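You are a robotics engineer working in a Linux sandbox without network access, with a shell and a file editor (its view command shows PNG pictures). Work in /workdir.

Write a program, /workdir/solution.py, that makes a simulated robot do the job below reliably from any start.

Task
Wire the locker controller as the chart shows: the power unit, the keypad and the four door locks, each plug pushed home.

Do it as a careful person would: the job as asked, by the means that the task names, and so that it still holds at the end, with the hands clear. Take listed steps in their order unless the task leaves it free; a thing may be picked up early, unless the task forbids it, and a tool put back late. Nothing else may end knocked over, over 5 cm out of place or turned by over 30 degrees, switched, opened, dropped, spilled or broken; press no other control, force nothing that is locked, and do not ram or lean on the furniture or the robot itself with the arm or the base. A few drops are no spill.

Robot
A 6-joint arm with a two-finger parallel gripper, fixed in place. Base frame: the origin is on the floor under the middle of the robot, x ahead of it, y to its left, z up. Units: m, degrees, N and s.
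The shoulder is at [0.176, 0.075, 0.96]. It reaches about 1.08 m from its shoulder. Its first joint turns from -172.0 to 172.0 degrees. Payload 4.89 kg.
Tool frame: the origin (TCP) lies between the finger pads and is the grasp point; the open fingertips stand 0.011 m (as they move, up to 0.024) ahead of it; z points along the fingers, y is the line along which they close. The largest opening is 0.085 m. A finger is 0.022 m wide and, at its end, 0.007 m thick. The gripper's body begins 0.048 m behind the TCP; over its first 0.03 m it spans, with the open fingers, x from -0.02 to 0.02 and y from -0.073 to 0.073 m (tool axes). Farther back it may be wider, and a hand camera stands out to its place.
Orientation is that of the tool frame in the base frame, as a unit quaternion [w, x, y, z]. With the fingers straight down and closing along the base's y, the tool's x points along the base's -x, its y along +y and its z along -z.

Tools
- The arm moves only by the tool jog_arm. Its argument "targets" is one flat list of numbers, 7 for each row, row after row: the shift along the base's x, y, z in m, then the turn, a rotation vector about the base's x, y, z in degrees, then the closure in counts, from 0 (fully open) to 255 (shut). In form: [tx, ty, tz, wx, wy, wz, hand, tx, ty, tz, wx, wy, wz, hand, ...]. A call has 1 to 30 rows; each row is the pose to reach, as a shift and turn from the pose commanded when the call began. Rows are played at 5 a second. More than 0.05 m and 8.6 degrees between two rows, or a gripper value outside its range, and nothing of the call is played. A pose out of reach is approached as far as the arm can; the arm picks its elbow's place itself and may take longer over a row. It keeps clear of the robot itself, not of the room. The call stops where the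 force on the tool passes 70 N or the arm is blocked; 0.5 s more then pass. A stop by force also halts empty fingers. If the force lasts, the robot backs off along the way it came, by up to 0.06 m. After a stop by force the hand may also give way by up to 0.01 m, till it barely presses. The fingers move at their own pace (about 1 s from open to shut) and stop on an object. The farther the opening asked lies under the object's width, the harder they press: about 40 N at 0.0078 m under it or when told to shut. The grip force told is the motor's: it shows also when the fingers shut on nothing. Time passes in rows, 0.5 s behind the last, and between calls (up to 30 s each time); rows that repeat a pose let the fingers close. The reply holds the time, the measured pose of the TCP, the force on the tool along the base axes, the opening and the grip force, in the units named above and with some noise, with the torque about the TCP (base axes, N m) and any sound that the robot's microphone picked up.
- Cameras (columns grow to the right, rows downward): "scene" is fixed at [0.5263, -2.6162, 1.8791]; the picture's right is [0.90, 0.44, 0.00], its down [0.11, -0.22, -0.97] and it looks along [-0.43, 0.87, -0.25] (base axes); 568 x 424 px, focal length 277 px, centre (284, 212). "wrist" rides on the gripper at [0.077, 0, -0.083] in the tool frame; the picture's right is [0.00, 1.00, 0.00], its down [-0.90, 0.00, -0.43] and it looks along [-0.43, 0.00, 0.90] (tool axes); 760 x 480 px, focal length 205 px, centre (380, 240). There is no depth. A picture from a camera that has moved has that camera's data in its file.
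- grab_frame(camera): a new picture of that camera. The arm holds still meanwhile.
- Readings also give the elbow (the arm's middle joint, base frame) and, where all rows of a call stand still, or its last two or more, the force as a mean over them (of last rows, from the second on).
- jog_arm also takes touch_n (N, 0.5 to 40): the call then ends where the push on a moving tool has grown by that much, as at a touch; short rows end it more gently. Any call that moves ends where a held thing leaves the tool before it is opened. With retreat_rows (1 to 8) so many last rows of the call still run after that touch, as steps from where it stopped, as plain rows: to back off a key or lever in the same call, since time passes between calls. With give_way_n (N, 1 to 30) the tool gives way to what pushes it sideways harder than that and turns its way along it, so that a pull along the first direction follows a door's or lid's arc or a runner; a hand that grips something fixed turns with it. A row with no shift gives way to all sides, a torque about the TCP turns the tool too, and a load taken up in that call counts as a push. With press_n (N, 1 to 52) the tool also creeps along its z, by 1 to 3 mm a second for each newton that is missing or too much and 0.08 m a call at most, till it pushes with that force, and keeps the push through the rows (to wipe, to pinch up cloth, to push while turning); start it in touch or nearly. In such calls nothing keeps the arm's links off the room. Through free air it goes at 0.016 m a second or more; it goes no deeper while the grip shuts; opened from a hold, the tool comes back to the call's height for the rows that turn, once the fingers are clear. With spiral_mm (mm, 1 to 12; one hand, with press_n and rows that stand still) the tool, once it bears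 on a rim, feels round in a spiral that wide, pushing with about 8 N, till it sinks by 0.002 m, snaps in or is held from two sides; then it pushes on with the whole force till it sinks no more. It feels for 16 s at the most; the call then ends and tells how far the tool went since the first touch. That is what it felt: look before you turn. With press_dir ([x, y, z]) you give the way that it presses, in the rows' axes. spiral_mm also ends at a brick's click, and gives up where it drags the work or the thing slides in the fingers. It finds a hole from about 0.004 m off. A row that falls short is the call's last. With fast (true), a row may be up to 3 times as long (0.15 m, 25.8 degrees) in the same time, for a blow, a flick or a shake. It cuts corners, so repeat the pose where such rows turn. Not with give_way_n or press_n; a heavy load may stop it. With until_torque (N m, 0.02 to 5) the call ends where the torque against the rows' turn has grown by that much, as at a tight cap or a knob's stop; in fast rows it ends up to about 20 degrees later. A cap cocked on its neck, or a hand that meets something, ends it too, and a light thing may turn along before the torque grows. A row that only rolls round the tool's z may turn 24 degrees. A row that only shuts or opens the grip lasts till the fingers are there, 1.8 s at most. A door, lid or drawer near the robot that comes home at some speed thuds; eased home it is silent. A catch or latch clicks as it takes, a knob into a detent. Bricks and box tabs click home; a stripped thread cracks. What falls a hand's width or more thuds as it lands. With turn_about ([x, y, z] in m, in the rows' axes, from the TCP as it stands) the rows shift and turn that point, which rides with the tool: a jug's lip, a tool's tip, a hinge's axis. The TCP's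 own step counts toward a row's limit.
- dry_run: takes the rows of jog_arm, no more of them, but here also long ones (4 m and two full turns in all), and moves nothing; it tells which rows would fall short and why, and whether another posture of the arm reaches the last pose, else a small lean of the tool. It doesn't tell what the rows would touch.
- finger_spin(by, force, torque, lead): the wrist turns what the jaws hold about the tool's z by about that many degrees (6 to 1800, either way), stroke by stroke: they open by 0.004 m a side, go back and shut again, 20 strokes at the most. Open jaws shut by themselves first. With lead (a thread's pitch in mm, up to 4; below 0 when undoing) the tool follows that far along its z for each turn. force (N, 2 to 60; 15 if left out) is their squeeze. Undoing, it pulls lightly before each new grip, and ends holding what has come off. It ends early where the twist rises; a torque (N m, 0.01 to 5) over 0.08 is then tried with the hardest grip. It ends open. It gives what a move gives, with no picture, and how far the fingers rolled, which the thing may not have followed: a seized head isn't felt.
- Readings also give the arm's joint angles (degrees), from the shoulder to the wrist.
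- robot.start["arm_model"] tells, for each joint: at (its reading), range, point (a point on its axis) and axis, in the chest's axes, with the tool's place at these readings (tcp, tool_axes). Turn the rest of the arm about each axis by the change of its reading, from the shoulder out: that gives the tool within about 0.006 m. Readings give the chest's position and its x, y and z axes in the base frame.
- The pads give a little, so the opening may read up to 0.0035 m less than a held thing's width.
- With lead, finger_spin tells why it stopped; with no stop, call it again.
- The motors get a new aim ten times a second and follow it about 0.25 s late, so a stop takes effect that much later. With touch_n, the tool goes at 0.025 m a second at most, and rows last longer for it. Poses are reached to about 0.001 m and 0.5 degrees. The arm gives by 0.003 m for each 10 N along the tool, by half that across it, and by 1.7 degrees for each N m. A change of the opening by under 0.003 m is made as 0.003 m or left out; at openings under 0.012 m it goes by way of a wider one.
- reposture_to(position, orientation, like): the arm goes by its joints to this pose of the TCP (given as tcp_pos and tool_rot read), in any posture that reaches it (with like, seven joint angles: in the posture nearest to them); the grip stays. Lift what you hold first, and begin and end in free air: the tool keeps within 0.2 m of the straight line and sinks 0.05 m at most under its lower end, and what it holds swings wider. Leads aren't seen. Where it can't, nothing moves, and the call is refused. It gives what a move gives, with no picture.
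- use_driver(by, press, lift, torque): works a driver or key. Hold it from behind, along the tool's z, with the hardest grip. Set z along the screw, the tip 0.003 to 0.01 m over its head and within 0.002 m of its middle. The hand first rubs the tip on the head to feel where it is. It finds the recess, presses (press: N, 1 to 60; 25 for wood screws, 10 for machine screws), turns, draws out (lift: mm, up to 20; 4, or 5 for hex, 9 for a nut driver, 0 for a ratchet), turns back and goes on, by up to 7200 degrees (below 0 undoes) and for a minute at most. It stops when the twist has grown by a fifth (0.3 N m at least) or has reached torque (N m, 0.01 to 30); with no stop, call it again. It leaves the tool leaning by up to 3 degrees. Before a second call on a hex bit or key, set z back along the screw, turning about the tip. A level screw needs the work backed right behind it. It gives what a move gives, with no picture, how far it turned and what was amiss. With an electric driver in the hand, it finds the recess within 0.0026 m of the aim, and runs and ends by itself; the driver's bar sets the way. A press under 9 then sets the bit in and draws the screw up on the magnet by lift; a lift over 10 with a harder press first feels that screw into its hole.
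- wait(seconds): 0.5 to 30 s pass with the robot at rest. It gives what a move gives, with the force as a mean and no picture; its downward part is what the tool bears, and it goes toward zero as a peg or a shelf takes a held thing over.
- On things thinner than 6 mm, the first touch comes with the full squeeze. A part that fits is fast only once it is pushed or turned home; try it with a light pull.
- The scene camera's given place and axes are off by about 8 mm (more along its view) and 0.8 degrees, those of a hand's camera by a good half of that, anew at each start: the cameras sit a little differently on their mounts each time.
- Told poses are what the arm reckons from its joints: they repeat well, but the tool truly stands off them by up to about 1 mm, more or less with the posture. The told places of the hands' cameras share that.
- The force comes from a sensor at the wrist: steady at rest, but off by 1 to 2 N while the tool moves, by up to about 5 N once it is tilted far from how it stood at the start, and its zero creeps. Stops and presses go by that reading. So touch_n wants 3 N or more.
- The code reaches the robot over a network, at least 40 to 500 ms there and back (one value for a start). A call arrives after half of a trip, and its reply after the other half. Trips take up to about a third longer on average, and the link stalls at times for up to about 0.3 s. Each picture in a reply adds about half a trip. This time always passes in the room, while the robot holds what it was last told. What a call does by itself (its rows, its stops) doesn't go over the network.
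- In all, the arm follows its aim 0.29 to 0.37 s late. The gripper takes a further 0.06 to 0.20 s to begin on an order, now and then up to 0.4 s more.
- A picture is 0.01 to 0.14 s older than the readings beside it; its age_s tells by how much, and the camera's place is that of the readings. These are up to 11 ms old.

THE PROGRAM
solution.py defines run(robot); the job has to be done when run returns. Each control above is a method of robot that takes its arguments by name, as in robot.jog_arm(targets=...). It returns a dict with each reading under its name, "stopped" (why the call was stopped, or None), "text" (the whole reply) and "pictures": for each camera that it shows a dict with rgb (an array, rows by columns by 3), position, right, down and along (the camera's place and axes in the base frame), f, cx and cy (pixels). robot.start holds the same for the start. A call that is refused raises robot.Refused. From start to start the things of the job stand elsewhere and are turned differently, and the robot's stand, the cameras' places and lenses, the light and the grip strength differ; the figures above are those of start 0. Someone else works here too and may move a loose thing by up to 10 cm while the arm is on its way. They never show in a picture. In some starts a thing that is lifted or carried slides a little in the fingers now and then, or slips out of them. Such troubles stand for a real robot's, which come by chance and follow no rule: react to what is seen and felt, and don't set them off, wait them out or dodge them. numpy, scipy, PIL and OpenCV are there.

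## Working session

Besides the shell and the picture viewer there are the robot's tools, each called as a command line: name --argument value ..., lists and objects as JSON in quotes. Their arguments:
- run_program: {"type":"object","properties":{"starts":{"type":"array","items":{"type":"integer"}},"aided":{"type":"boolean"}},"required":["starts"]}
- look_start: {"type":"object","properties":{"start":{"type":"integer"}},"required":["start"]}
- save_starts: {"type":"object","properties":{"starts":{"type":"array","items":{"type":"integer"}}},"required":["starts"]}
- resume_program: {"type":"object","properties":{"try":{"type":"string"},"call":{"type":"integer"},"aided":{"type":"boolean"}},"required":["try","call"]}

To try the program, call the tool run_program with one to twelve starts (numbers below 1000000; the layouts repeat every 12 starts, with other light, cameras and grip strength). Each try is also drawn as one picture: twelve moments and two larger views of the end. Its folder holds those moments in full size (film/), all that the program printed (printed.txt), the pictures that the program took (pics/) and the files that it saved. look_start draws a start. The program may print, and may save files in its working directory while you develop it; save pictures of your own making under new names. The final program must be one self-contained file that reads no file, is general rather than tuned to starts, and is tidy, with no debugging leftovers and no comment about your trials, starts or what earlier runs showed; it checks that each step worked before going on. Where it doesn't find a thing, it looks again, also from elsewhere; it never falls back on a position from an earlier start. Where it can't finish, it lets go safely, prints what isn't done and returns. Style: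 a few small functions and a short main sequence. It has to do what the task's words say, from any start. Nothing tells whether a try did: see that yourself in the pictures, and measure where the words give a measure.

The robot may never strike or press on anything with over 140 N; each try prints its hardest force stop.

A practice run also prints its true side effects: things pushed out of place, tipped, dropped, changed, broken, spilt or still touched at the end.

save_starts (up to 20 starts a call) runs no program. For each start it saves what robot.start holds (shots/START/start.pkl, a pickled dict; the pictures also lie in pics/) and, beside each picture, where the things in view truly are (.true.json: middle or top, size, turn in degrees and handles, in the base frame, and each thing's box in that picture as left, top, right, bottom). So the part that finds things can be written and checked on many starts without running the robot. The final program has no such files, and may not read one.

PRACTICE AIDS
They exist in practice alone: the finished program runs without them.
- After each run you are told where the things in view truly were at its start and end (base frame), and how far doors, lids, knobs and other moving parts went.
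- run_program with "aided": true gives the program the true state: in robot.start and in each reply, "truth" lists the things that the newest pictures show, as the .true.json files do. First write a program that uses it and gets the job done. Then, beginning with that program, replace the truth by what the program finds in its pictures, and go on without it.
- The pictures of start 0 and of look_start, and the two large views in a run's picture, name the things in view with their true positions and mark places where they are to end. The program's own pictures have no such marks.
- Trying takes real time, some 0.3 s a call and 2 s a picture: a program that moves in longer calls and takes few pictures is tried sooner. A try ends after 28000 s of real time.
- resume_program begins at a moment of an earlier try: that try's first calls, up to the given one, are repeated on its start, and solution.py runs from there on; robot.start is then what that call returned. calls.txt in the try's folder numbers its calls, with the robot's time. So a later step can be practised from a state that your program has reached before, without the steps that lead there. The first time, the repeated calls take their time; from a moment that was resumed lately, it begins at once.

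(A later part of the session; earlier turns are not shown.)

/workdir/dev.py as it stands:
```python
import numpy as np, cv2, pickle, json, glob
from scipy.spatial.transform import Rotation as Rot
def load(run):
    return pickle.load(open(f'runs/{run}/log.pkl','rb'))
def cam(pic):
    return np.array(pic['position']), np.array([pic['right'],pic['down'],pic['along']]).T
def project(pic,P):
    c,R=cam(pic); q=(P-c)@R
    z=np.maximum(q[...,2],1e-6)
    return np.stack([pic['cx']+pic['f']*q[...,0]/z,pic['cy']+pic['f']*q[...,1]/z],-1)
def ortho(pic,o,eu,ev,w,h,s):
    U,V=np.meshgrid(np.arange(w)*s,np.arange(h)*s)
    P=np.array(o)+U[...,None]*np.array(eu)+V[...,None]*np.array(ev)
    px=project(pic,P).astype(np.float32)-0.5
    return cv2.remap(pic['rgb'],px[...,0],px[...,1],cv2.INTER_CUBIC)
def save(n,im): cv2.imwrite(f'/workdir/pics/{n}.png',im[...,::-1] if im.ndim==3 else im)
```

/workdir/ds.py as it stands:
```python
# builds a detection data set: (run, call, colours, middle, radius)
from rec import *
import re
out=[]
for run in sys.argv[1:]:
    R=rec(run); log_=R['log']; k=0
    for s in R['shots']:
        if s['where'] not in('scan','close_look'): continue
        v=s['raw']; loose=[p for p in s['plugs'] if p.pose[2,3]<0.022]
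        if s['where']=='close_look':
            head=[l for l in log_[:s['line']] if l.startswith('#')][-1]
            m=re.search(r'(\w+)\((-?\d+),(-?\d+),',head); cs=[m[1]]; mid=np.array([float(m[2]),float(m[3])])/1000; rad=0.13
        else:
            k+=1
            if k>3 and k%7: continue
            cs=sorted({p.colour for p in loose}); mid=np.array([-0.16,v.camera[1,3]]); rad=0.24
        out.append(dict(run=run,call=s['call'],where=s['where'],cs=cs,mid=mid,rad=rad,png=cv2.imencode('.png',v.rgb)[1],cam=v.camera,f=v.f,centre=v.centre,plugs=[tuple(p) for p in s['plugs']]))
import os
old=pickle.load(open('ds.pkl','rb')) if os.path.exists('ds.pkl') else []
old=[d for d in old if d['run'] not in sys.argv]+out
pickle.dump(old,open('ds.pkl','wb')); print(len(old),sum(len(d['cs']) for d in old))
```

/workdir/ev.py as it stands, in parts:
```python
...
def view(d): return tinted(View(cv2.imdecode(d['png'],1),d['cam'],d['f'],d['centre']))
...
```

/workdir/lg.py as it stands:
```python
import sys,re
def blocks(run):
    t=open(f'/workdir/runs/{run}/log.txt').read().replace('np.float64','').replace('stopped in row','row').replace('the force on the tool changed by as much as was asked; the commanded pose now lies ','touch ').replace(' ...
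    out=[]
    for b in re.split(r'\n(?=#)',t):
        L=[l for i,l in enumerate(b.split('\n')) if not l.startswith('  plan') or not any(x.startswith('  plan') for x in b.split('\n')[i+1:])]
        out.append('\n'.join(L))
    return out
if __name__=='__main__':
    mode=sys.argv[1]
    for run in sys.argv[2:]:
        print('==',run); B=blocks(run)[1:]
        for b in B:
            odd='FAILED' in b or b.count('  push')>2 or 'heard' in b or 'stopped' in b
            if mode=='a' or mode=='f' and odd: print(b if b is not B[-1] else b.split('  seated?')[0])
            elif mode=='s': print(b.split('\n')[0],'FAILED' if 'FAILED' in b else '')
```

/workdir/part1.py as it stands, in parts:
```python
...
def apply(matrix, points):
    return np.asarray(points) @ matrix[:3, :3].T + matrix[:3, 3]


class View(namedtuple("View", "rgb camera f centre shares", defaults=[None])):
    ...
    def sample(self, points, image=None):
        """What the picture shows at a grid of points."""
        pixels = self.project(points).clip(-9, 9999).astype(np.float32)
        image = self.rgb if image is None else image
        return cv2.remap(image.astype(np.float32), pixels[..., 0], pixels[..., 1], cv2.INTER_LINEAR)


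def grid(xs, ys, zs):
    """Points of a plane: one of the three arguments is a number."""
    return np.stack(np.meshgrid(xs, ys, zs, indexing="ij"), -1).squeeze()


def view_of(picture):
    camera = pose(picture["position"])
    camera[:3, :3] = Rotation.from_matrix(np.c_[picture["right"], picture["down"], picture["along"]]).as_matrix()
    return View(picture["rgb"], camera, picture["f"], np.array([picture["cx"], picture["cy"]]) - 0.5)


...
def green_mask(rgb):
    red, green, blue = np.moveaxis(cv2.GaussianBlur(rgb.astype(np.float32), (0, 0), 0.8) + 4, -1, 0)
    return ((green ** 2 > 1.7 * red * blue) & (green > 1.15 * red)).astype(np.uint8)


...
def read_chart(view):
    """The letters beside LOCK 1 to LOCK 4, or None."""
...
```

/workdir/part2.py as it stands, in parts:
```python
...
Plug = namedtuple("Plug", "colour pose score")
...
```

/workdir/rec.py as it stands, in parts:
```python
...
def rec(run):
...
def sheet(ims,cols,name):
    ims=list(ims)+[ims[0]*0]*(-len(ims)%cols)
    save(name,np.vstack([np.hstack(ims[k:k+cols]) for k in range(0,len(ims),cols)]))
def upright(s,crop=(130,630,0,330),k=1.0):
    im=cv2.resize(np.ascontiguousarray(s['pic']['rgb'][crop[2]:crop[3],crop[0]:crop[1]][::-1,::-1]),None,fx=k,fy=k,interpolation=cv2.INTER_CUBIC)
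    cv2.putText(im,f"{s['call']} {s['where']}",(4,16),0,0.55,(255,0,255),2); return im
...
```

```bash
cd /workdir && python3 lg.py f 012_start15 012_start16 012_start17 012_start18 012_start19 012_start20 012_start21 012_start14 012_start22 012_start23| grep -v -e '^order' -e 'seated?' | cut -c1-150
```

```text
== 012_start15
# keypad white(-55,-311,-90d s1.05) call 45 of 12
  look ['white(-55,-310,-91d s0.97)'] ['white(-54,-310,-91d s0.74)']
  both white(-54,-311,-91d s0.90) [-54.4 -310.5 0.0 y-90.9] 1.0 truth [-0.1 0.3 -0.8 y0 t90]
  plan 5.3 [-12.3 0.0 22.6 y0.0 p-34.0 r0.0]
  width 0.0161 [-1.8 -0.6 -1.2]
  lifted 0.0161
  standoff -2 0.0161 truth [1.2 0.4 -0.0 y0 t90] [  0.791 -59.998]
  push [-8.6 0.3 -0.3 y-1.5 p0.6 r-1.7] [-2.4 -0.2  1.7] 
  push [-8.7 0.1 -0.1 y-1.8 p0.6 r-1.8] [-1.1 -1.3  2. ] 
  push [-8.7 0.9 -0.1 y-2.1 p0.3 r-1.7] [-2.3 -1.4  1.5] 
  push [0.2 -0.6 0.1 y-1.7 p0.4 r-1.7] [-1.2 -0.8  1.3]  snap
# KEYS white(-69,-60,74d s0.89) call 138 of 9
  look ['white(-69,-60,74d s0.93)'] ['white(-69,-60,74d s1.03)']
  both white(-69,-61,74d s0.87) [-69.5 -60.6 0.0 y73.9] 1.0 truth [1.5 -0.1 -0.8 y-1 t90]
  plan 0.0 [-5.2 0.0 22.1 y0.0 p-10.0 r0.0]
   stopped: row 14: the force on the tool changed by as much as was asked; the commanded pose now lie [0.9 0.2 0.8] {'touch_n': 8} call 145
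  FAILED
# KEYS white(-71,-68,79d s0.90) call 153 of 9
  look ['white(-69,-68,80d s0.94)'] ['white(-70,-68,80d s1.05)']
  both white(-70,-69,80d s0.86) [-70.5 -69.0 0.0 y79.8] 1.0 truth [2.1 -0.4 -0.8 y-1 t90]
  plan 0.0 [-5.2 0.0 22.1 y0.0 p-10.0 r0.0]
   stopped: row 14: the force on the tool changed by as much as was asked; the commanded pose now lie [0.8 0.1 0.4] {'touch_n': 8} call 160
  FAILED
# KEYS white(-70,-68,79d s0.92) call 168 of 9
  look ['white(-70,-68,80d s0.95)'] ['white(-70,-68,80d s1.03)']
  both white(-70,-68,80d s0.86) [-70.1 -68.3 0.0 y80.1] 1.0 truth [1.4 -0.1 -0.8 y-1 t90]
  plan 0.0 [-5.2 0.0 22.1 y0.0 p-10.0 r0.0]
  drag white [-78.5 -139.2 3.0 y-81.2] call 175
  width 0.0033 [-1.6  0.5  6.4]
  FAILED
# C blue(-135,-115,67d s0.85) call 331 of 4
  look ['blue(-135,-115,69d s0.85)'] ['blue(-135,-115,69d s0.85)']
  both blue(-135,-115,69d s0.62) [-134.9 -114.7 0.0 y68.9] 0.99 truth [1.1 0.1 -0.8 y-1 t90]
  plan 0.0 [-5.2 0.0 22.1 y0.0 p-10.0 r0.0]
  drag blue [-155.0 -180.7 3.0 y-180.0] call 338
  width 0.0029 [-0.6  0.6 14. ]
   stopped: row 3: the held thing left the tool; the commanded pose is now the measured one [-0.3  0.1 -1.4] {'touch_n': 10} call 346
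  FAILED
== 012_start16
# D red(-94,-22,-78d s0.72) call 162 of 8
  look ['red(-93,-22,-78d s0.71)', 'red(-93,-22,-78d s0.78)'] ['red(-93,-21,-78d s0.77)']
  both red(-93,-21,-78d s0.69) [-93.4 -21.3 0.0 y-78.3] 0.74 truth [0.5 -0.1 0.5 y0 t90]
  plan 0.0 [-5.2 0.0 22.1 y0.0 p-10.0 r0.0]
  drag red [-105.0 46.7 3.0 y0.0] call 169
  width 0.0058 [-0.2  1.3 19.5]
  FAILED
# keypad white(-10,-294,-83d s0.85) call 228 of 7
  look ['white(-8,-294,-85d s0.77)'] ['white(-9,-295,-84d s0.41)']
  both white(-9,-293,-83d s0.79) [-8.9 -293.1 1.2 y-83.0 p4.8 r0.0] 0.99 truth [0.4 -0.5 1.3 y0 t85]
  plan 131.9 [-15.3 -3.9 21.9 y-10.2 p-45.1 r14.2]
  drag white [-95.8 -172.3 3.0 y2.6] call 236
  width 0.0032 [ 0.4  2.8 16.3]
  FAILED
# keypad white(-39,-213,-51d s0.97) call 252 of 7
  look ['white(-38,-213,-51d s0.96)'] ['white(-38,-214,-50d s0.70)']
  both white(-39,-213,-50d s0.84) [-39.4 -212.6 0.8 y-49.5 p3.2 r0.0] 1.0 truth [0.8 -0.9 0.7 y1 t87]
  plan 63.8 [-15.3 -3.9 21.9 y-10.2 p-45.1 r14.2]
  drag white [-86.0 -86.6 3.0 y8.0] call 259
  width 0.0026 [ 2.  -1.6  0.7]
   stopped: row 3: touch [ 5.  -2.7 -0.8] {'touch_n': 10} call 266
  FAILED
# keypad white(-37,-213,-49d s0.98) call 274 of 7
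  look ['white(-37,-213,-49d s1.12)'] ['white(-37,-213,-48d s0.98)']
  both white(-37,-213,-49d s0.90) [-37.2 -212.9 0.0 y-48.5] 1.0 truth [-0.0 -0.3 1.5 y-0 t89]
  plan 69.3 [-15.3 -3.9 21.9 y-10.2 p-45.1 r14.2]
  drag white [-140.0 -115.0 3.0 y-17.2] call 281
  width 0.0032 [0.8 0.4 0.5]
   stopped: row 14: the force on the tool changed by as much as was asked; the commanded pose now lie [ 6.3 -1.1  0.3] {'touch_n': 10} call 289
  FAILED
# D red(-173,52,-104d s0.75) call 378 of 4
  look ['red(-172,51,-103d s0.88)'] ['red(-173,51,-105d s0.77)']
  both red(-172,51,-104d s0.58) [-172.5 51.1 0.0 y-104.2] 1.0 truth [0.2 -0.2 1.5 y32 t90]
  plan 0.0 [-5.2 0.0 22.1 y0.0 p-10.0 r0.0]
  width 0.0147 [0.5 0.4 1.4]
  lifted 0.0147
  standoff 0 0.0147 truth [-0.4 -0.4 1.2 y80 t90] [  0.592 -47.28 ]
  push [-12.3 -0.1 0.9 y0.0 p0.3 r-0.0] [-1.1  0.9 -0.4] 
  push [-12.4 0.5 0.6 y0.0 p0.6 r-0.0] [-0.8  0.8 -0.2] 
  push [-12.4 1.0 0.0 y0.1 p0.6 r0.5] [-0.   0.4 -1. ] 
  push [-12.4 0.6 0.1 y0.0 p0.6 r-0.0] [-0.9  1.4 -0.8] 
  push [-12.2 -0.5 0.6 y0.0 p1.1 r0.0] [-1.   0.8 -0.5] 
  put down at [-0.162  0.051]
  FAILED
# D red(-135,-8,-61d s0.96) call 430 of 4
  look ['red(-134,-8,-61d s0.93)'] ['red(-134,-9,-62d s0.94)']
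  both red(-134,-9,-62d s0.67) [-134.0 -8.5 0.0 y-62.1] 1.0 truth [-0.1 -0.1 1.5 y15 t90]
  plan 0.0 [-5.2 0.0 22.1 y0.0 p-10.0 r0.0]
  drag red [-164.4 53.7 3.0 y-81.3] call 437
  width 0.0045 [0.6 0.5 0. ]
  FAILED
# D red(-248,-15,-134d s0.71) call 507 of 2
  look ['red(-246,-16,-131d s0.77)'] ['red(-247,-15,-133d s0.80)']
  both red(-246,-15,-133d s0.54) [-246.4 -15.1 0.0 y-132.8] 1.0 truth [-0.1 -0.8 1.5 y152 t90]
  plan 0.0 [-5.2 0.0 22.1 y0.0 p-10.0 r0.0]
  width 0.0147 [ 0.  -0.1  0.7]
  lifted 0.0147
  standoff 0 0.0147 truth [-0.7 -0.2 2.3 y-61 t90] [  0.594 -47.332]
  push [-12.4 -0.0 -0.8 y0.1 p0.5 r-0.2] [-2.3  1.4 -0.9] 
  push [-12.4 0.5 -0.1 y-0.2 p0.5 r0.4] [-1.   1.3 -1.3] 
  push [-12.5 0.3 0.1 y-0.1 p0.5 r-0.2] [-1.2  1.3 -0.9] 
  push [-12.4 0.2 0.1 y0.2 p0.6 r0.3] [-0.5  1.3 -0.8] 
  push [-12.4 -0.4 -0.3 y0.3 p1.0 r-0.1] [-4.5  1.2  0.9] 
  put down at [-0.16  -0.015]
  FAILED
== 012_start17
# POWER black(-71,-48,-88d s0.98) call 73 of 11
  look ['black(-71,-49,-85d s0.83)'] ['black(-71,-48,-85d s0.57)']
  both black(-71,-49,-85d s0.62) [-70.6 -49.2 0.0 y-84.7] 0.75 truth [0.3 -0.3 -0.7 y-0 t90]
  plan 0.0 [-5.2 0.0 22.1 y0.0 p-10.0 r0.0]
  drag black [-82.5 88.9 3.0 y-64.6] call 80
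  width 0.0023 [-0.4 -0.6  0.7]
  FAILED
== 012_start18
# lock 3 green(-179,-257,-98d s1.02) call 208 of 6
  look ['green(-179,-258,-99d s0.91)'] ['green(-179,-257,-98d s0.80)']
  both green(-179,-258,-98d s0.80) [-178.9 -258.2 0.0 y-97.9] 0.89 truth [-0.6 0.0 0.1 y1 t89]
  plan 0.0 [-5.2 0.0 22.1 y0.0 p-10.0 r0.0]
  width 0.016 [0.1 0.5 1.1]
  lifted 0.016
  standoff 0 0.016 truth [-6.7 -0.2 -0.0 y-0 t88] [  0.681 -48.336]
  push [1.4 -0.1 0.3 y0.0 p0.8 r-0.1] [-1.8  0.5  0.1] 
  push [5.0 -0.2 0.5 y0.1 p1.8 r0.3] [-6.   2.3  3.1] 
  push [5.0 -0.2 0.4 y0.1 p2.7 r0.6] [-5.9  1.6  2.4] 
  push [3.5 -0.1 -2.0 y-0.1 p0.5 r0.3] [-4.   1.7 -0.6] 
  push [4.9 -0.1 -1.6 y-0.0 p2.1 r0.5] [-6.4  2.   2.3] 
  push [4.9 0.0 -1.6 y0.2 p3.1 r0.8] [-6.4  1.6  1.3] 
  push [4.8 -1.1 0.2 y-0.1 p0.9 r0.2] [ 2.9 -0.5 -0.2] 
  push [4.9 -1.1 0.5 y-0.2 p2.0 r0.3] [-5.2  1.5  2.2] 
  push [4.5 -1.4 0.9 y0.0 p4.0 r0.6] [-4.8  1.4  2.6] 
  push [3.2 1.1 0.2 y0.1 p0.8 r0.4] [-1.3  0.1  0.2] 
  push [4.7 1.3 0.3 y0.1 p1.9 r0.7] [-4.2  1.9  2.3] 
  push [4.8 1.1 0.6 y0.1 p3.9 r0.8] [-5.3  1.1  2.9] 
  push [3.2 -0.2 1.7 y-0.1 p0.6 r-0.2] [-1.3  1.   3.4] 
  push [4.8 -0.1 1.6 y0.1 p1.2 r-0.0] [-3.9  0.8  3.9] 
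  push [4.8 -0.1 1.7 y0.0 p2.1 r0.3] [-4.3  1.5  3.7] 
  put down at [-0.158 -0.27 ]
  FAILED
== 012_start19
# POWER black(-102,96,-99d s0.96) call 99 of 10
  look ['black(-102,96,-100d s0.87)'] ['black(-101,96,-100d s0.49)']
  both black(-101,95,-100d s0.71) [-101.4 95.1 0.0 y-99.7] 0.56 truth [-0.6 -0.2 -0.6 y-0 t90]
  plan 0.0 [-5.2 0.0 22.1 y0.0 p-10.0 r0.0]
  drag black [-92.0 148.6 3.0 y78.7] call 106
  width 0.0028 [-0.1 -0.6 -0.6]
  FAILED
# B yellow(-65,170,-72d s0.86) call 202 of 7
  look ['yellow(-65,170,-72d s0.72)'] ['yellow(-65,169,-72d s0.90)']
  both yellow(-65,170,-72d s0.69) [-65.2 169.6 0.0 y-72.1] 1.0 truth [-0.2 0.7 -0.6 y1 t90]
  plan 0.0 [-5.2 0.0 22.1 y0.0 p-10.0 r0.0]
  width 0.016 [1.5 1.2 3.2]
  lifted 0.016
   stopped: row 4: touch [ 0.9  4.7 -1.5] {'touch_n': 12} call 214
  put down at [-0.12  0.17]
  FAILED
== 012_start20
# A blue(-165,33,75d s1.08) call 257 of 4
  look ['blue(-165,33,75d s0.89)'] ['blue(-165,33,75d s0.89)']
  both blue(-165,34,75d s0.62) [-164.8 33.7 0.0 y75.4] 1.0 truth [-0.3 -0.7 -0.3 y-0 t90]
  plan 0.0 [-5.2 0.0 22.1 y0.0 p-10.0 r0.0]
  width 0.016 [ 0.6 -0.1  0.7]
   stopped: row 2: the held thing left the tool; the commanded pose is now the measured one [0.6 0.6 0.2] {'touch_n': 10} call 269
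  FAILED
== 012_start21
# lock 4 green(-120,-339,-89d s0.95) call 177 of 7
  look ['green(-119,-339,-91d s0.89)'] ['green(-119,-339,-90d s0.87)']
  both green(-119,-339,-91d s0.71) [-118.8 -339.1 0.0 y-90.5] 1.0 truth [0.1 0.4 -0.2 y0 t90]
  plan 0.0 [-5.2 0.0 22.1 y0.0 p-10.0 r0.0]
   stopped: row 14: the force on the tool changed by as much as was asked; the commanded pose now lie [-0.2  0.1  1.3] {'touch_n': 8} call 184
  FAILED
# lock 4 green(-120,-339,-90d s0.96) call 192 of 7
  look ['green(-119,-339,-90d s0.89)'] ['green(-119,-338,-90d s0.85)']
  both green(-119,-339,-91d s0.69) [-118.9 -338.8 0.0 y-90.6] 1.0 truth [0.3 0.5 -0.2 y1 t90]
  plan 0.0 [-5.2 0.0 22.1 y0.0 p-10.0 r0.0]
   stopped: row 14: the force on the tool changed by as much as was asked; the commanded pose now lie [-0.2 -0.4  0.8] {'touch_n': 8} call 199
  FAILED
# lock 4 green(-120,-338,-90d s0.94) call 207 of 7
  look ['green(-119,-339,-91d s0.93)'] ['green(-119,-338,-90d s0.89)']
  both green(-119,-339,-91d s0.70) [-118.9 -338.8 0.0 y-90.5] 1.0 truth [0.3 0.5 -0.2 y0 t90]
  plan 0.0 [-5.2 0.0 22.1 y0.0 p-10.0 r0.0]
  drag green [-113.5 -268.6 3.0 y71.9] call 214
  width 0.0032 [ 0.3 -0.3 -0.1]
  FAILED
== 012_start14
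== 012_start22
# keypad white(-114,-385,-93d s1.05) call 151 of 8
  look ['white(-114,-385,-94d s0.89)'] ['white(-115,-385,-94d s0.77)']
  both white(-115,-384,-94d s0.88) [-114.6 -384.3 0.0 y-93.9] 1.0 truth [1.0 0.2 -0.2 y-0 t90]
  plan 0.5 [-12.3 0.0 22.6 y0.0 p-34.0 r0.0]
  width 0.0161 [1.3 0.1 1.2]
  lifted 0.0161
  standoff 0 0.0161 truth [1.2 -0.2 0.3 y-0 t90] [  0.777 -66.087]
  push [-6.1 0.6 -0.4 y0.3 p-0.0 r0.3] [ 4.6  0.2 -2.4] 
  push [-10.2 -0.5 0.1 y-0.2 p0.5 r0.5] [-2.3 -0.1 -1.6] 
  push [-3.2 -0.7 -0.1 y0.4 p0.7 r0.2] [-0.8  0.6 -1.6] 
  push [-1.5 -0.6 -0.0 y0.3 p0.7 r0.6] [-5.2  3.  -1. ]  snap
== 012_start23
```

```bash
cd /workdir && python3 rec.py 012_start12 | cut -c1-700; python3 rec.py 012_start16 | cut -c300-900; python3 lg.py a 012_start12 | grep -A5 -e 'call 174' -e 'call 195' -e 'call 655' -e 'call 706' -e 'call 729'| cut -c1-150 | grep -v ^order
```

```text
2fi 4fi 6st 8st 11me 13me 15me 17me 19me 21me 23me 25me 27me 29me 31me 33me 35sc 37sc 39sc 41sc 43sc 45sc 48cl 50cl 61in 94pu 100sc 102sc 104sc 107cl 109cl 118in 141pu 147sc 149sc 151sc 154cl 156cl 158dr 170sc 172sc 174sc 177cl 179cl 182cl 184cl 187cl 189cl 191sc 193sc 195sc 198cl 200cl 203cl 205cl 208cl 210cl 212dr 222sc 224sc 226sc 228sc 230sc 232sc 234sc 236sc 238sc 240sc 242sc 245cl 247cl 249dr 261sc 263sc 265sc 268cl 270cl 281in 286ga 288sc 290sc 292sc 296cl 298cl 310in 315ga 317sc 319sc 321sc 325cl 327cl 340in 364pu 372sc 374sc 376sc 379cl 381cl 383dr 393sc 395sc 397sc 400cl 402cl 411in 417ga 419sc 421sc 423sc 426cl 428cl 438in 460pu 466sc 468sc 470sc 473cl 475cl 485in 490ga 492sc 494s
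dr 181sc 183sc 185sc 188cl 190cl 201in 206ga 208sc 210sc 212sc 214sc 216sc 218sc 220sc 222sc 224sc 226sc 228sc 232cl 234cl 236dr 248sc 250sc 252sc 255cl 257cl 259dr 270sc 272sc 274sc 277cl 279cl 281dr 293sc 295sc 297sc 300cl 302cl 312in 317ga 319sc 321sc 323sc 327cl 329cl 339in 344ga 346sc 348sc 350sc 353cl 355cl 366in 372ga 374sc 376sc 378sc 381cl 383cl 395in 420pu 426sc 428sc 430sc 433cl 435cl 437dr 449sc 451sc 453sc 456cl 458cl 469in 474ga 476sc 478sc 480sc 483cl 485cl 495in 501ga 503sc 505sc 507sc 510cl 512cl 524in 545pu 551sc 553sc 555sc 559cl 561cl 572in 578ga 580sc 582sc 584sc 587cl 589c
# POWER black(-121,189,-93d s0.79) call 174 of 12
  look ['black(-121,189,-93d s0.47)'] ['black(-121,214,95d s0.37)']
  look ['black(-120,189,-91d s0.69)'] ['black(-121,189,-90d s0.68)']
  plan 0.0 [-5.2 0.0 22.1 y0.0 p-10.0 r0.0]
  look ['black(-121,189,-93d s0.47)'] ['black(-121,214,95d s0.35)']
  FAILED
--
# POWER black(-120,189,-92d s0.80) call 195 of 12
  look ['black(-121,188,-93d s0.47)'] ['black(-121,214,95d s0.35)']
  look ['black(-120,189,-92d s0.66)'] ['black(-121,189,-91d s0.62)']
  look ['black(-121,188,-92d s0.50)'] ['black(-121,214,95d s0.36)']
  plan 0.0 [-5.2 0.0 22.1 y0.0 p-10.0 r0.0]
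  drag black [-105.9 275.1 3.0 y73.9] call 212
--
# POWER black(-112,125,-166d s0.67) call 655 of 2
  look ['black(-111,129,-149d s0.47)'] ['black(-112,132,-130d s0.38)']
  both black(-109,132,-125d s0.10) [-109.0 132.0 5.3 y-125.3 p-2.4 r-0.1] 0.92 truth [3.1 -2.6 0.6 y-18 t57]
  plan 0.0 [-5.2 0.0 22.1 y0.0 p-10.0 r0.0]
  width 0.0158 [-0.7 -0.8  0.5]
  lifted 0.0158
--
# POWER black(-163,101,-97d s0.85) call 706 of 2
  look ['black(-162,101,-101d s0.83)'] ['black(-164,102,-96d s0.68)']
  both black(-163,102,-95d s0.75) [-163.5 102.3 3.0 y-94.8 p16.2 r0.1] 0.8 truth [-0.3 -0.3 -0.1 y-0 t74]
  plan 0.0 [-5.2 0.0 22.1 y0.0 p-10.0 r0.0]
  drag black [-152.3 146.6 3.0 y56.4] call 713
  width 0.0025 [ 0.  -1.6  1.5]
--
# POWER black(-202,132,-120d s0.76) call 729 of 2
  look ['black(-201,134,-122d s0.63)'] ['black(-201,135,-119d s0.49)']
  both black(-201,135,-119d s0.73) [-201.0 134.7 2.2 y-118.9 p9.1 r0.0] 0.51 truth [-0.7 -0.8 -1.4 y-0 t82]
  plan 0.0 [-5.2 0.0 22.1 y0.0 p-10.0 r0.0]
  drag black [-152.9 181.6 3.0 y-1.7] call 736
  width 0.0025 [-1.3 -0.6  0.3]
```

```bash
cd /workdir && OMP_NUM_THREADS=1 python3 - <<'EOF'
from rec import *
ims=[]
def add(run,calls,share=None):
    R=rec(run); S={s['call']:s for s in R['shots']}
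    for c in calls:
        ims.append(upright(S[c],(200,560,0,300)))
        if share: ims.append(np.dstack([(S[c]['view'].shares[share][0:300,200:560][::-1,::-1]*255).astype(np.uint8)]*3))
add('012_start12',(156,179),'black'); add('012_start12',(327,660,711,734))
add('012_start16',(167,183,234,257,383,420,435,561))
sheet(ims,4,'v')
EOF
```

```text
Traceback (most recent call last):
  File "<stdin>", line 8, in <module>
  File "<stdin>", line 6, in add
KeyError: 660
```

```bash
cd /workdir && OMP_NUM_THREADS=1 python3 - <<'EOF'
from rec import *
ims=[]
def add(run,calls,share=None):
    R=rec(run)
    for c in calls:
        s=min(R['shots'],key=lambda s:abs(s['call']-c))
        ims.append(upright(s,(200,560,0,300)))
        if share: ims.append(np.dstack([(s['view'].shares[share][0:300,200:560][::-1,::-1]*255).astype(np.uint8)]*3))
add('012_start12',(156,179),'black'); add('012_start12',(327,660,711,734))
add('012_start16',(167,183,234,257,383,420,435,561))
sheet(ims,4,'v')
EOF
```

```text
(no output)
```

View /workdir/pics/v.png

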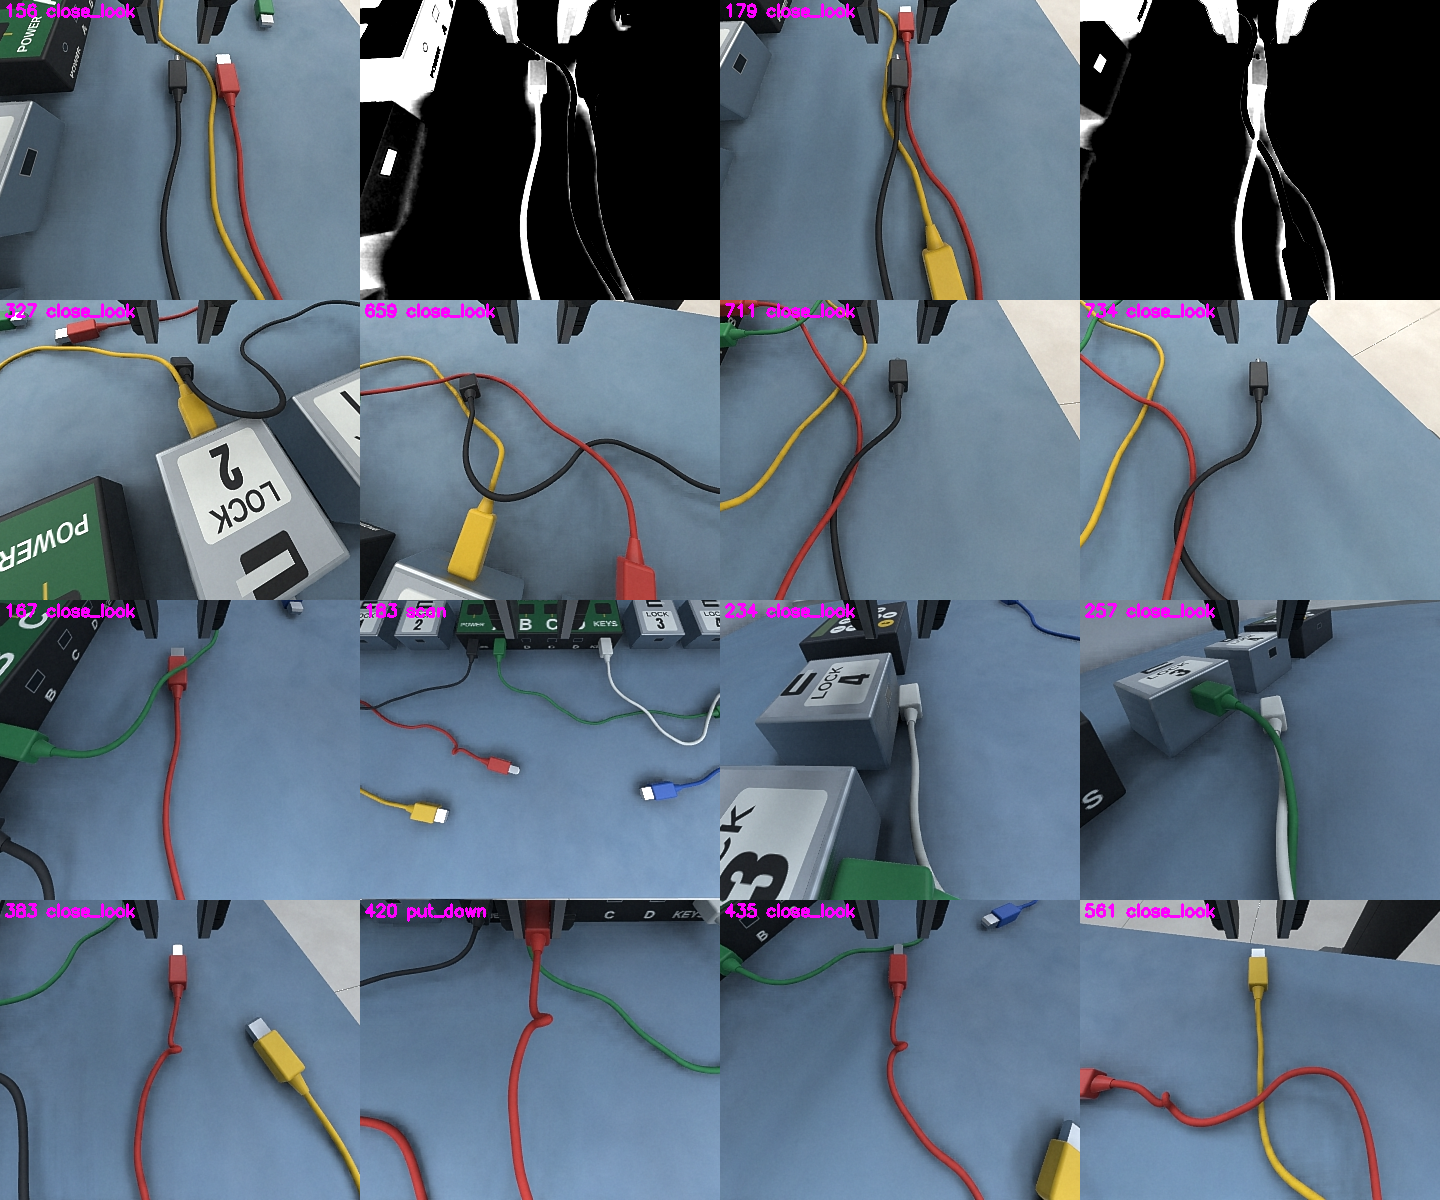

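```bash
cd /workdir && OMP_NUM_THREADS=1 python3 ds.py 012_start12 012_start16 012_start17 012_start19 012_start15 && OMP_NUM_THREADS=1 python3 - <<'EOF'
import ev
from ev import *
import rec as rc
cap={}
orig=rc.share
def sh(t,c): cap['t']=t; return orig(t,c)
rc.share=sh
top={};shad={}
for d in D:
    if d['where']!='close_look': continue
    c=d['cs'][0]; T=[Plug(*p) for p in d['plugs'] if p[0]==c and p[1][2,3]<0.01 and p[2]>87 and norm(p[1][:2,3]-d['mid'])<0.02]
    if not T: continue
    v=view(d); P=T[0].pose; t=cap['t']
    if c in('black','white'):
        top.setdefault((c,d['run']),[]).append(np.median(v.sample(apply(P,grid(np.arange(-.009,.009,.002),np.arange(-.004,.0041,.002),0.0075)),t).reshape(-1,3),0))
    elif len(shad.get(d['run'],[]))<8:
        x=v.sample(apply(P,grid(np.arange(-.009,.009,.002),np.array([-.0125,.0125]),-0.0075)),t).reshape(9,2,3).mean(0)
        shad.setdefault(d['run'],[]).extend([y for y in x if norm(y[:2])<0.25])
for k,x in sorted(top.items()): x=np.array(x); print(k,len(x),x[x[:,2].argmax()].round(2),x[x[:,2].argmin()].round(2))
for k,x in sorted(shad.items()): x=np.array(x); print('shadow',k,len(x),np.median(x,0).round(2),x[x[:,2].argmin()].round(2))
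EOF
OMP_NUM_THREADS=1 python3 - <<'EOF'
from rec import *
ims=[];seen=set()
for run,pic in pickle.load(open('charts.pkl','rb')):
    v=view_of(dict(pic,rgb=cv2.imdecode(pic['rgb'],1)))
    if read_chart(v) is None and run not in seen:
        seen.add(run); g=green_mask(v.rgb); w=cv2.morphologyEx(g, cv2.MORPH_CLOSE, np.ones((1, 25)))
        im=v.rgb.copy(); im[w>0]=(255,0,255); im[g>0]=(0,255,0); ims.append(im[::-1,::-1][170:,330:660])
sheet(ims,4,'v')
EOF
```

```text
517 896
('black', '011_start0') 4 [ 0.14 -0.11 -0.2 ] [ 0.15 -0.09 -0.42]
('black', '011_start1') 4 [ 0.14 -0.1  -0.34] [ 0.15 -0.09 -0.44]
('black', '011_start10') 4 [ 0.14 -0.1  -0.35] [ 0.15 -0.09 -0.41]
('black', '011_start4') 4 [ 0.14 -0.1  -0.31] [ 0.15 -0.09 -0.43]
('black', '011_start7') 4 [ 0.15 -0.1  -0.18] [ 0.15 -0.09 -0.42]
('black', '011_start9') 4 [ 0.14 -0.1  -0.28] [ 0.16 -0.1  -0.43]
('black', '012_start12') 16 [ 0.15 -0.11 -0.19] [ 0.16 -0.09 -0.43]
('black', '012_start15') 4 [ 0.15 -0.09 -0.33] [ 0.16 -0.09 -0.43]
('black', '012_start16') 8 [ 0.14 -0.1  -0.36] [ 0.15 -0.09 -0.48]
('black', '012_start17') 6 [ 0.14 -0.1  -0.23] [ 0.15 -0.09 -0.43]
('black', '012_start19') 6 [ 0.15 -0.11 -0.18] [ 0.15 -0.09 -0.43]
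('white', '011_start0') 4 [ 0.16 -0.14  0.27] [ 0.14 -0.13  0.18]
('white', '011_start1') 4 [ 0.17 -0.16  0.28] [ 0.16 -0.15  0.22]
('white', '011_start10') 4 [ 0.15 -0.15  0.29] [ 0.15 -0.14  0.26]
('white', '011_start4') 8 [ 0.15 -0.15  0.29] [ 0.15 -0.14  0.19]
('white', '011_start7') 4 [ 0.17 -0.16  0.29] [ 0.15 -0.14  0.23]
('white', '011_start9') 4 [ 0.16 -0.16  0.29] [ 0.15 -0.14  0.2 ]
('white', '012_start12') 44 [ 0.17 -0.15  0.27] [ 0.15 -0.14  0.19]
('white', '012_start15') 10 [ 0.17 -0.16  0.29] [ 0.16 -0.14  0.24]
('white', '012_start16') 6 [ 0.16 -0.15  0.26] [ 0.15 -0.15  0.2 ]
('white', '012_start17') 4 [ 0.17 -0.16  0.28] [ 0.15 -0.15  0.21]
('white', '012_start19') 4 [ 0.15 -0.16  0.29] [ 0.14 -0.14  0.23]
shadow 011_start0 8 [ 0.02 -0.01 -0.1 ] [ 0.02 -0.01 -0.15]
shadow 011_start1 9 [ 0.02 -0.01 -0.09] [ 0.01  0.01 -0.3 ]
shadow 011_start10 9 [ 0.01 -0.01 -0.1 ] [ 0.01 -0.01 -0.28]
shadow 011_start4 8 [ 0.01 -0.   -0.09] [ 0.01  0.01 -0.24]
shadow 011_start7 9 [ 0.02 -0.01 -0.08] [ 0.01  0.01 -0.19]
shadow 011_start9 9 [ 0.01 -0.01 -0.11] [ 0.01 -0.   -0.15]
shadow 012_start12 8 [ 0.02 -0.01 -0.11] [ 0.03 -0.01 -0.22]
shadow 012_start15 9 [ 0.01 -0.   -0.09] [ 0.01 -0.   -0.19]
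shadow 012_start16 9 [ 0.01 -0.01 -0.13] [ 0.01  0.01 -0.24]
shadow 012_start17 9 [ 0.01 -0.01 -0.11] [-0.04 -0.01 -0.32]
shadow 012_start19 9 [ 0.02 -0.02 -0.11] [ 0.09 -0.05 -0.42]
```

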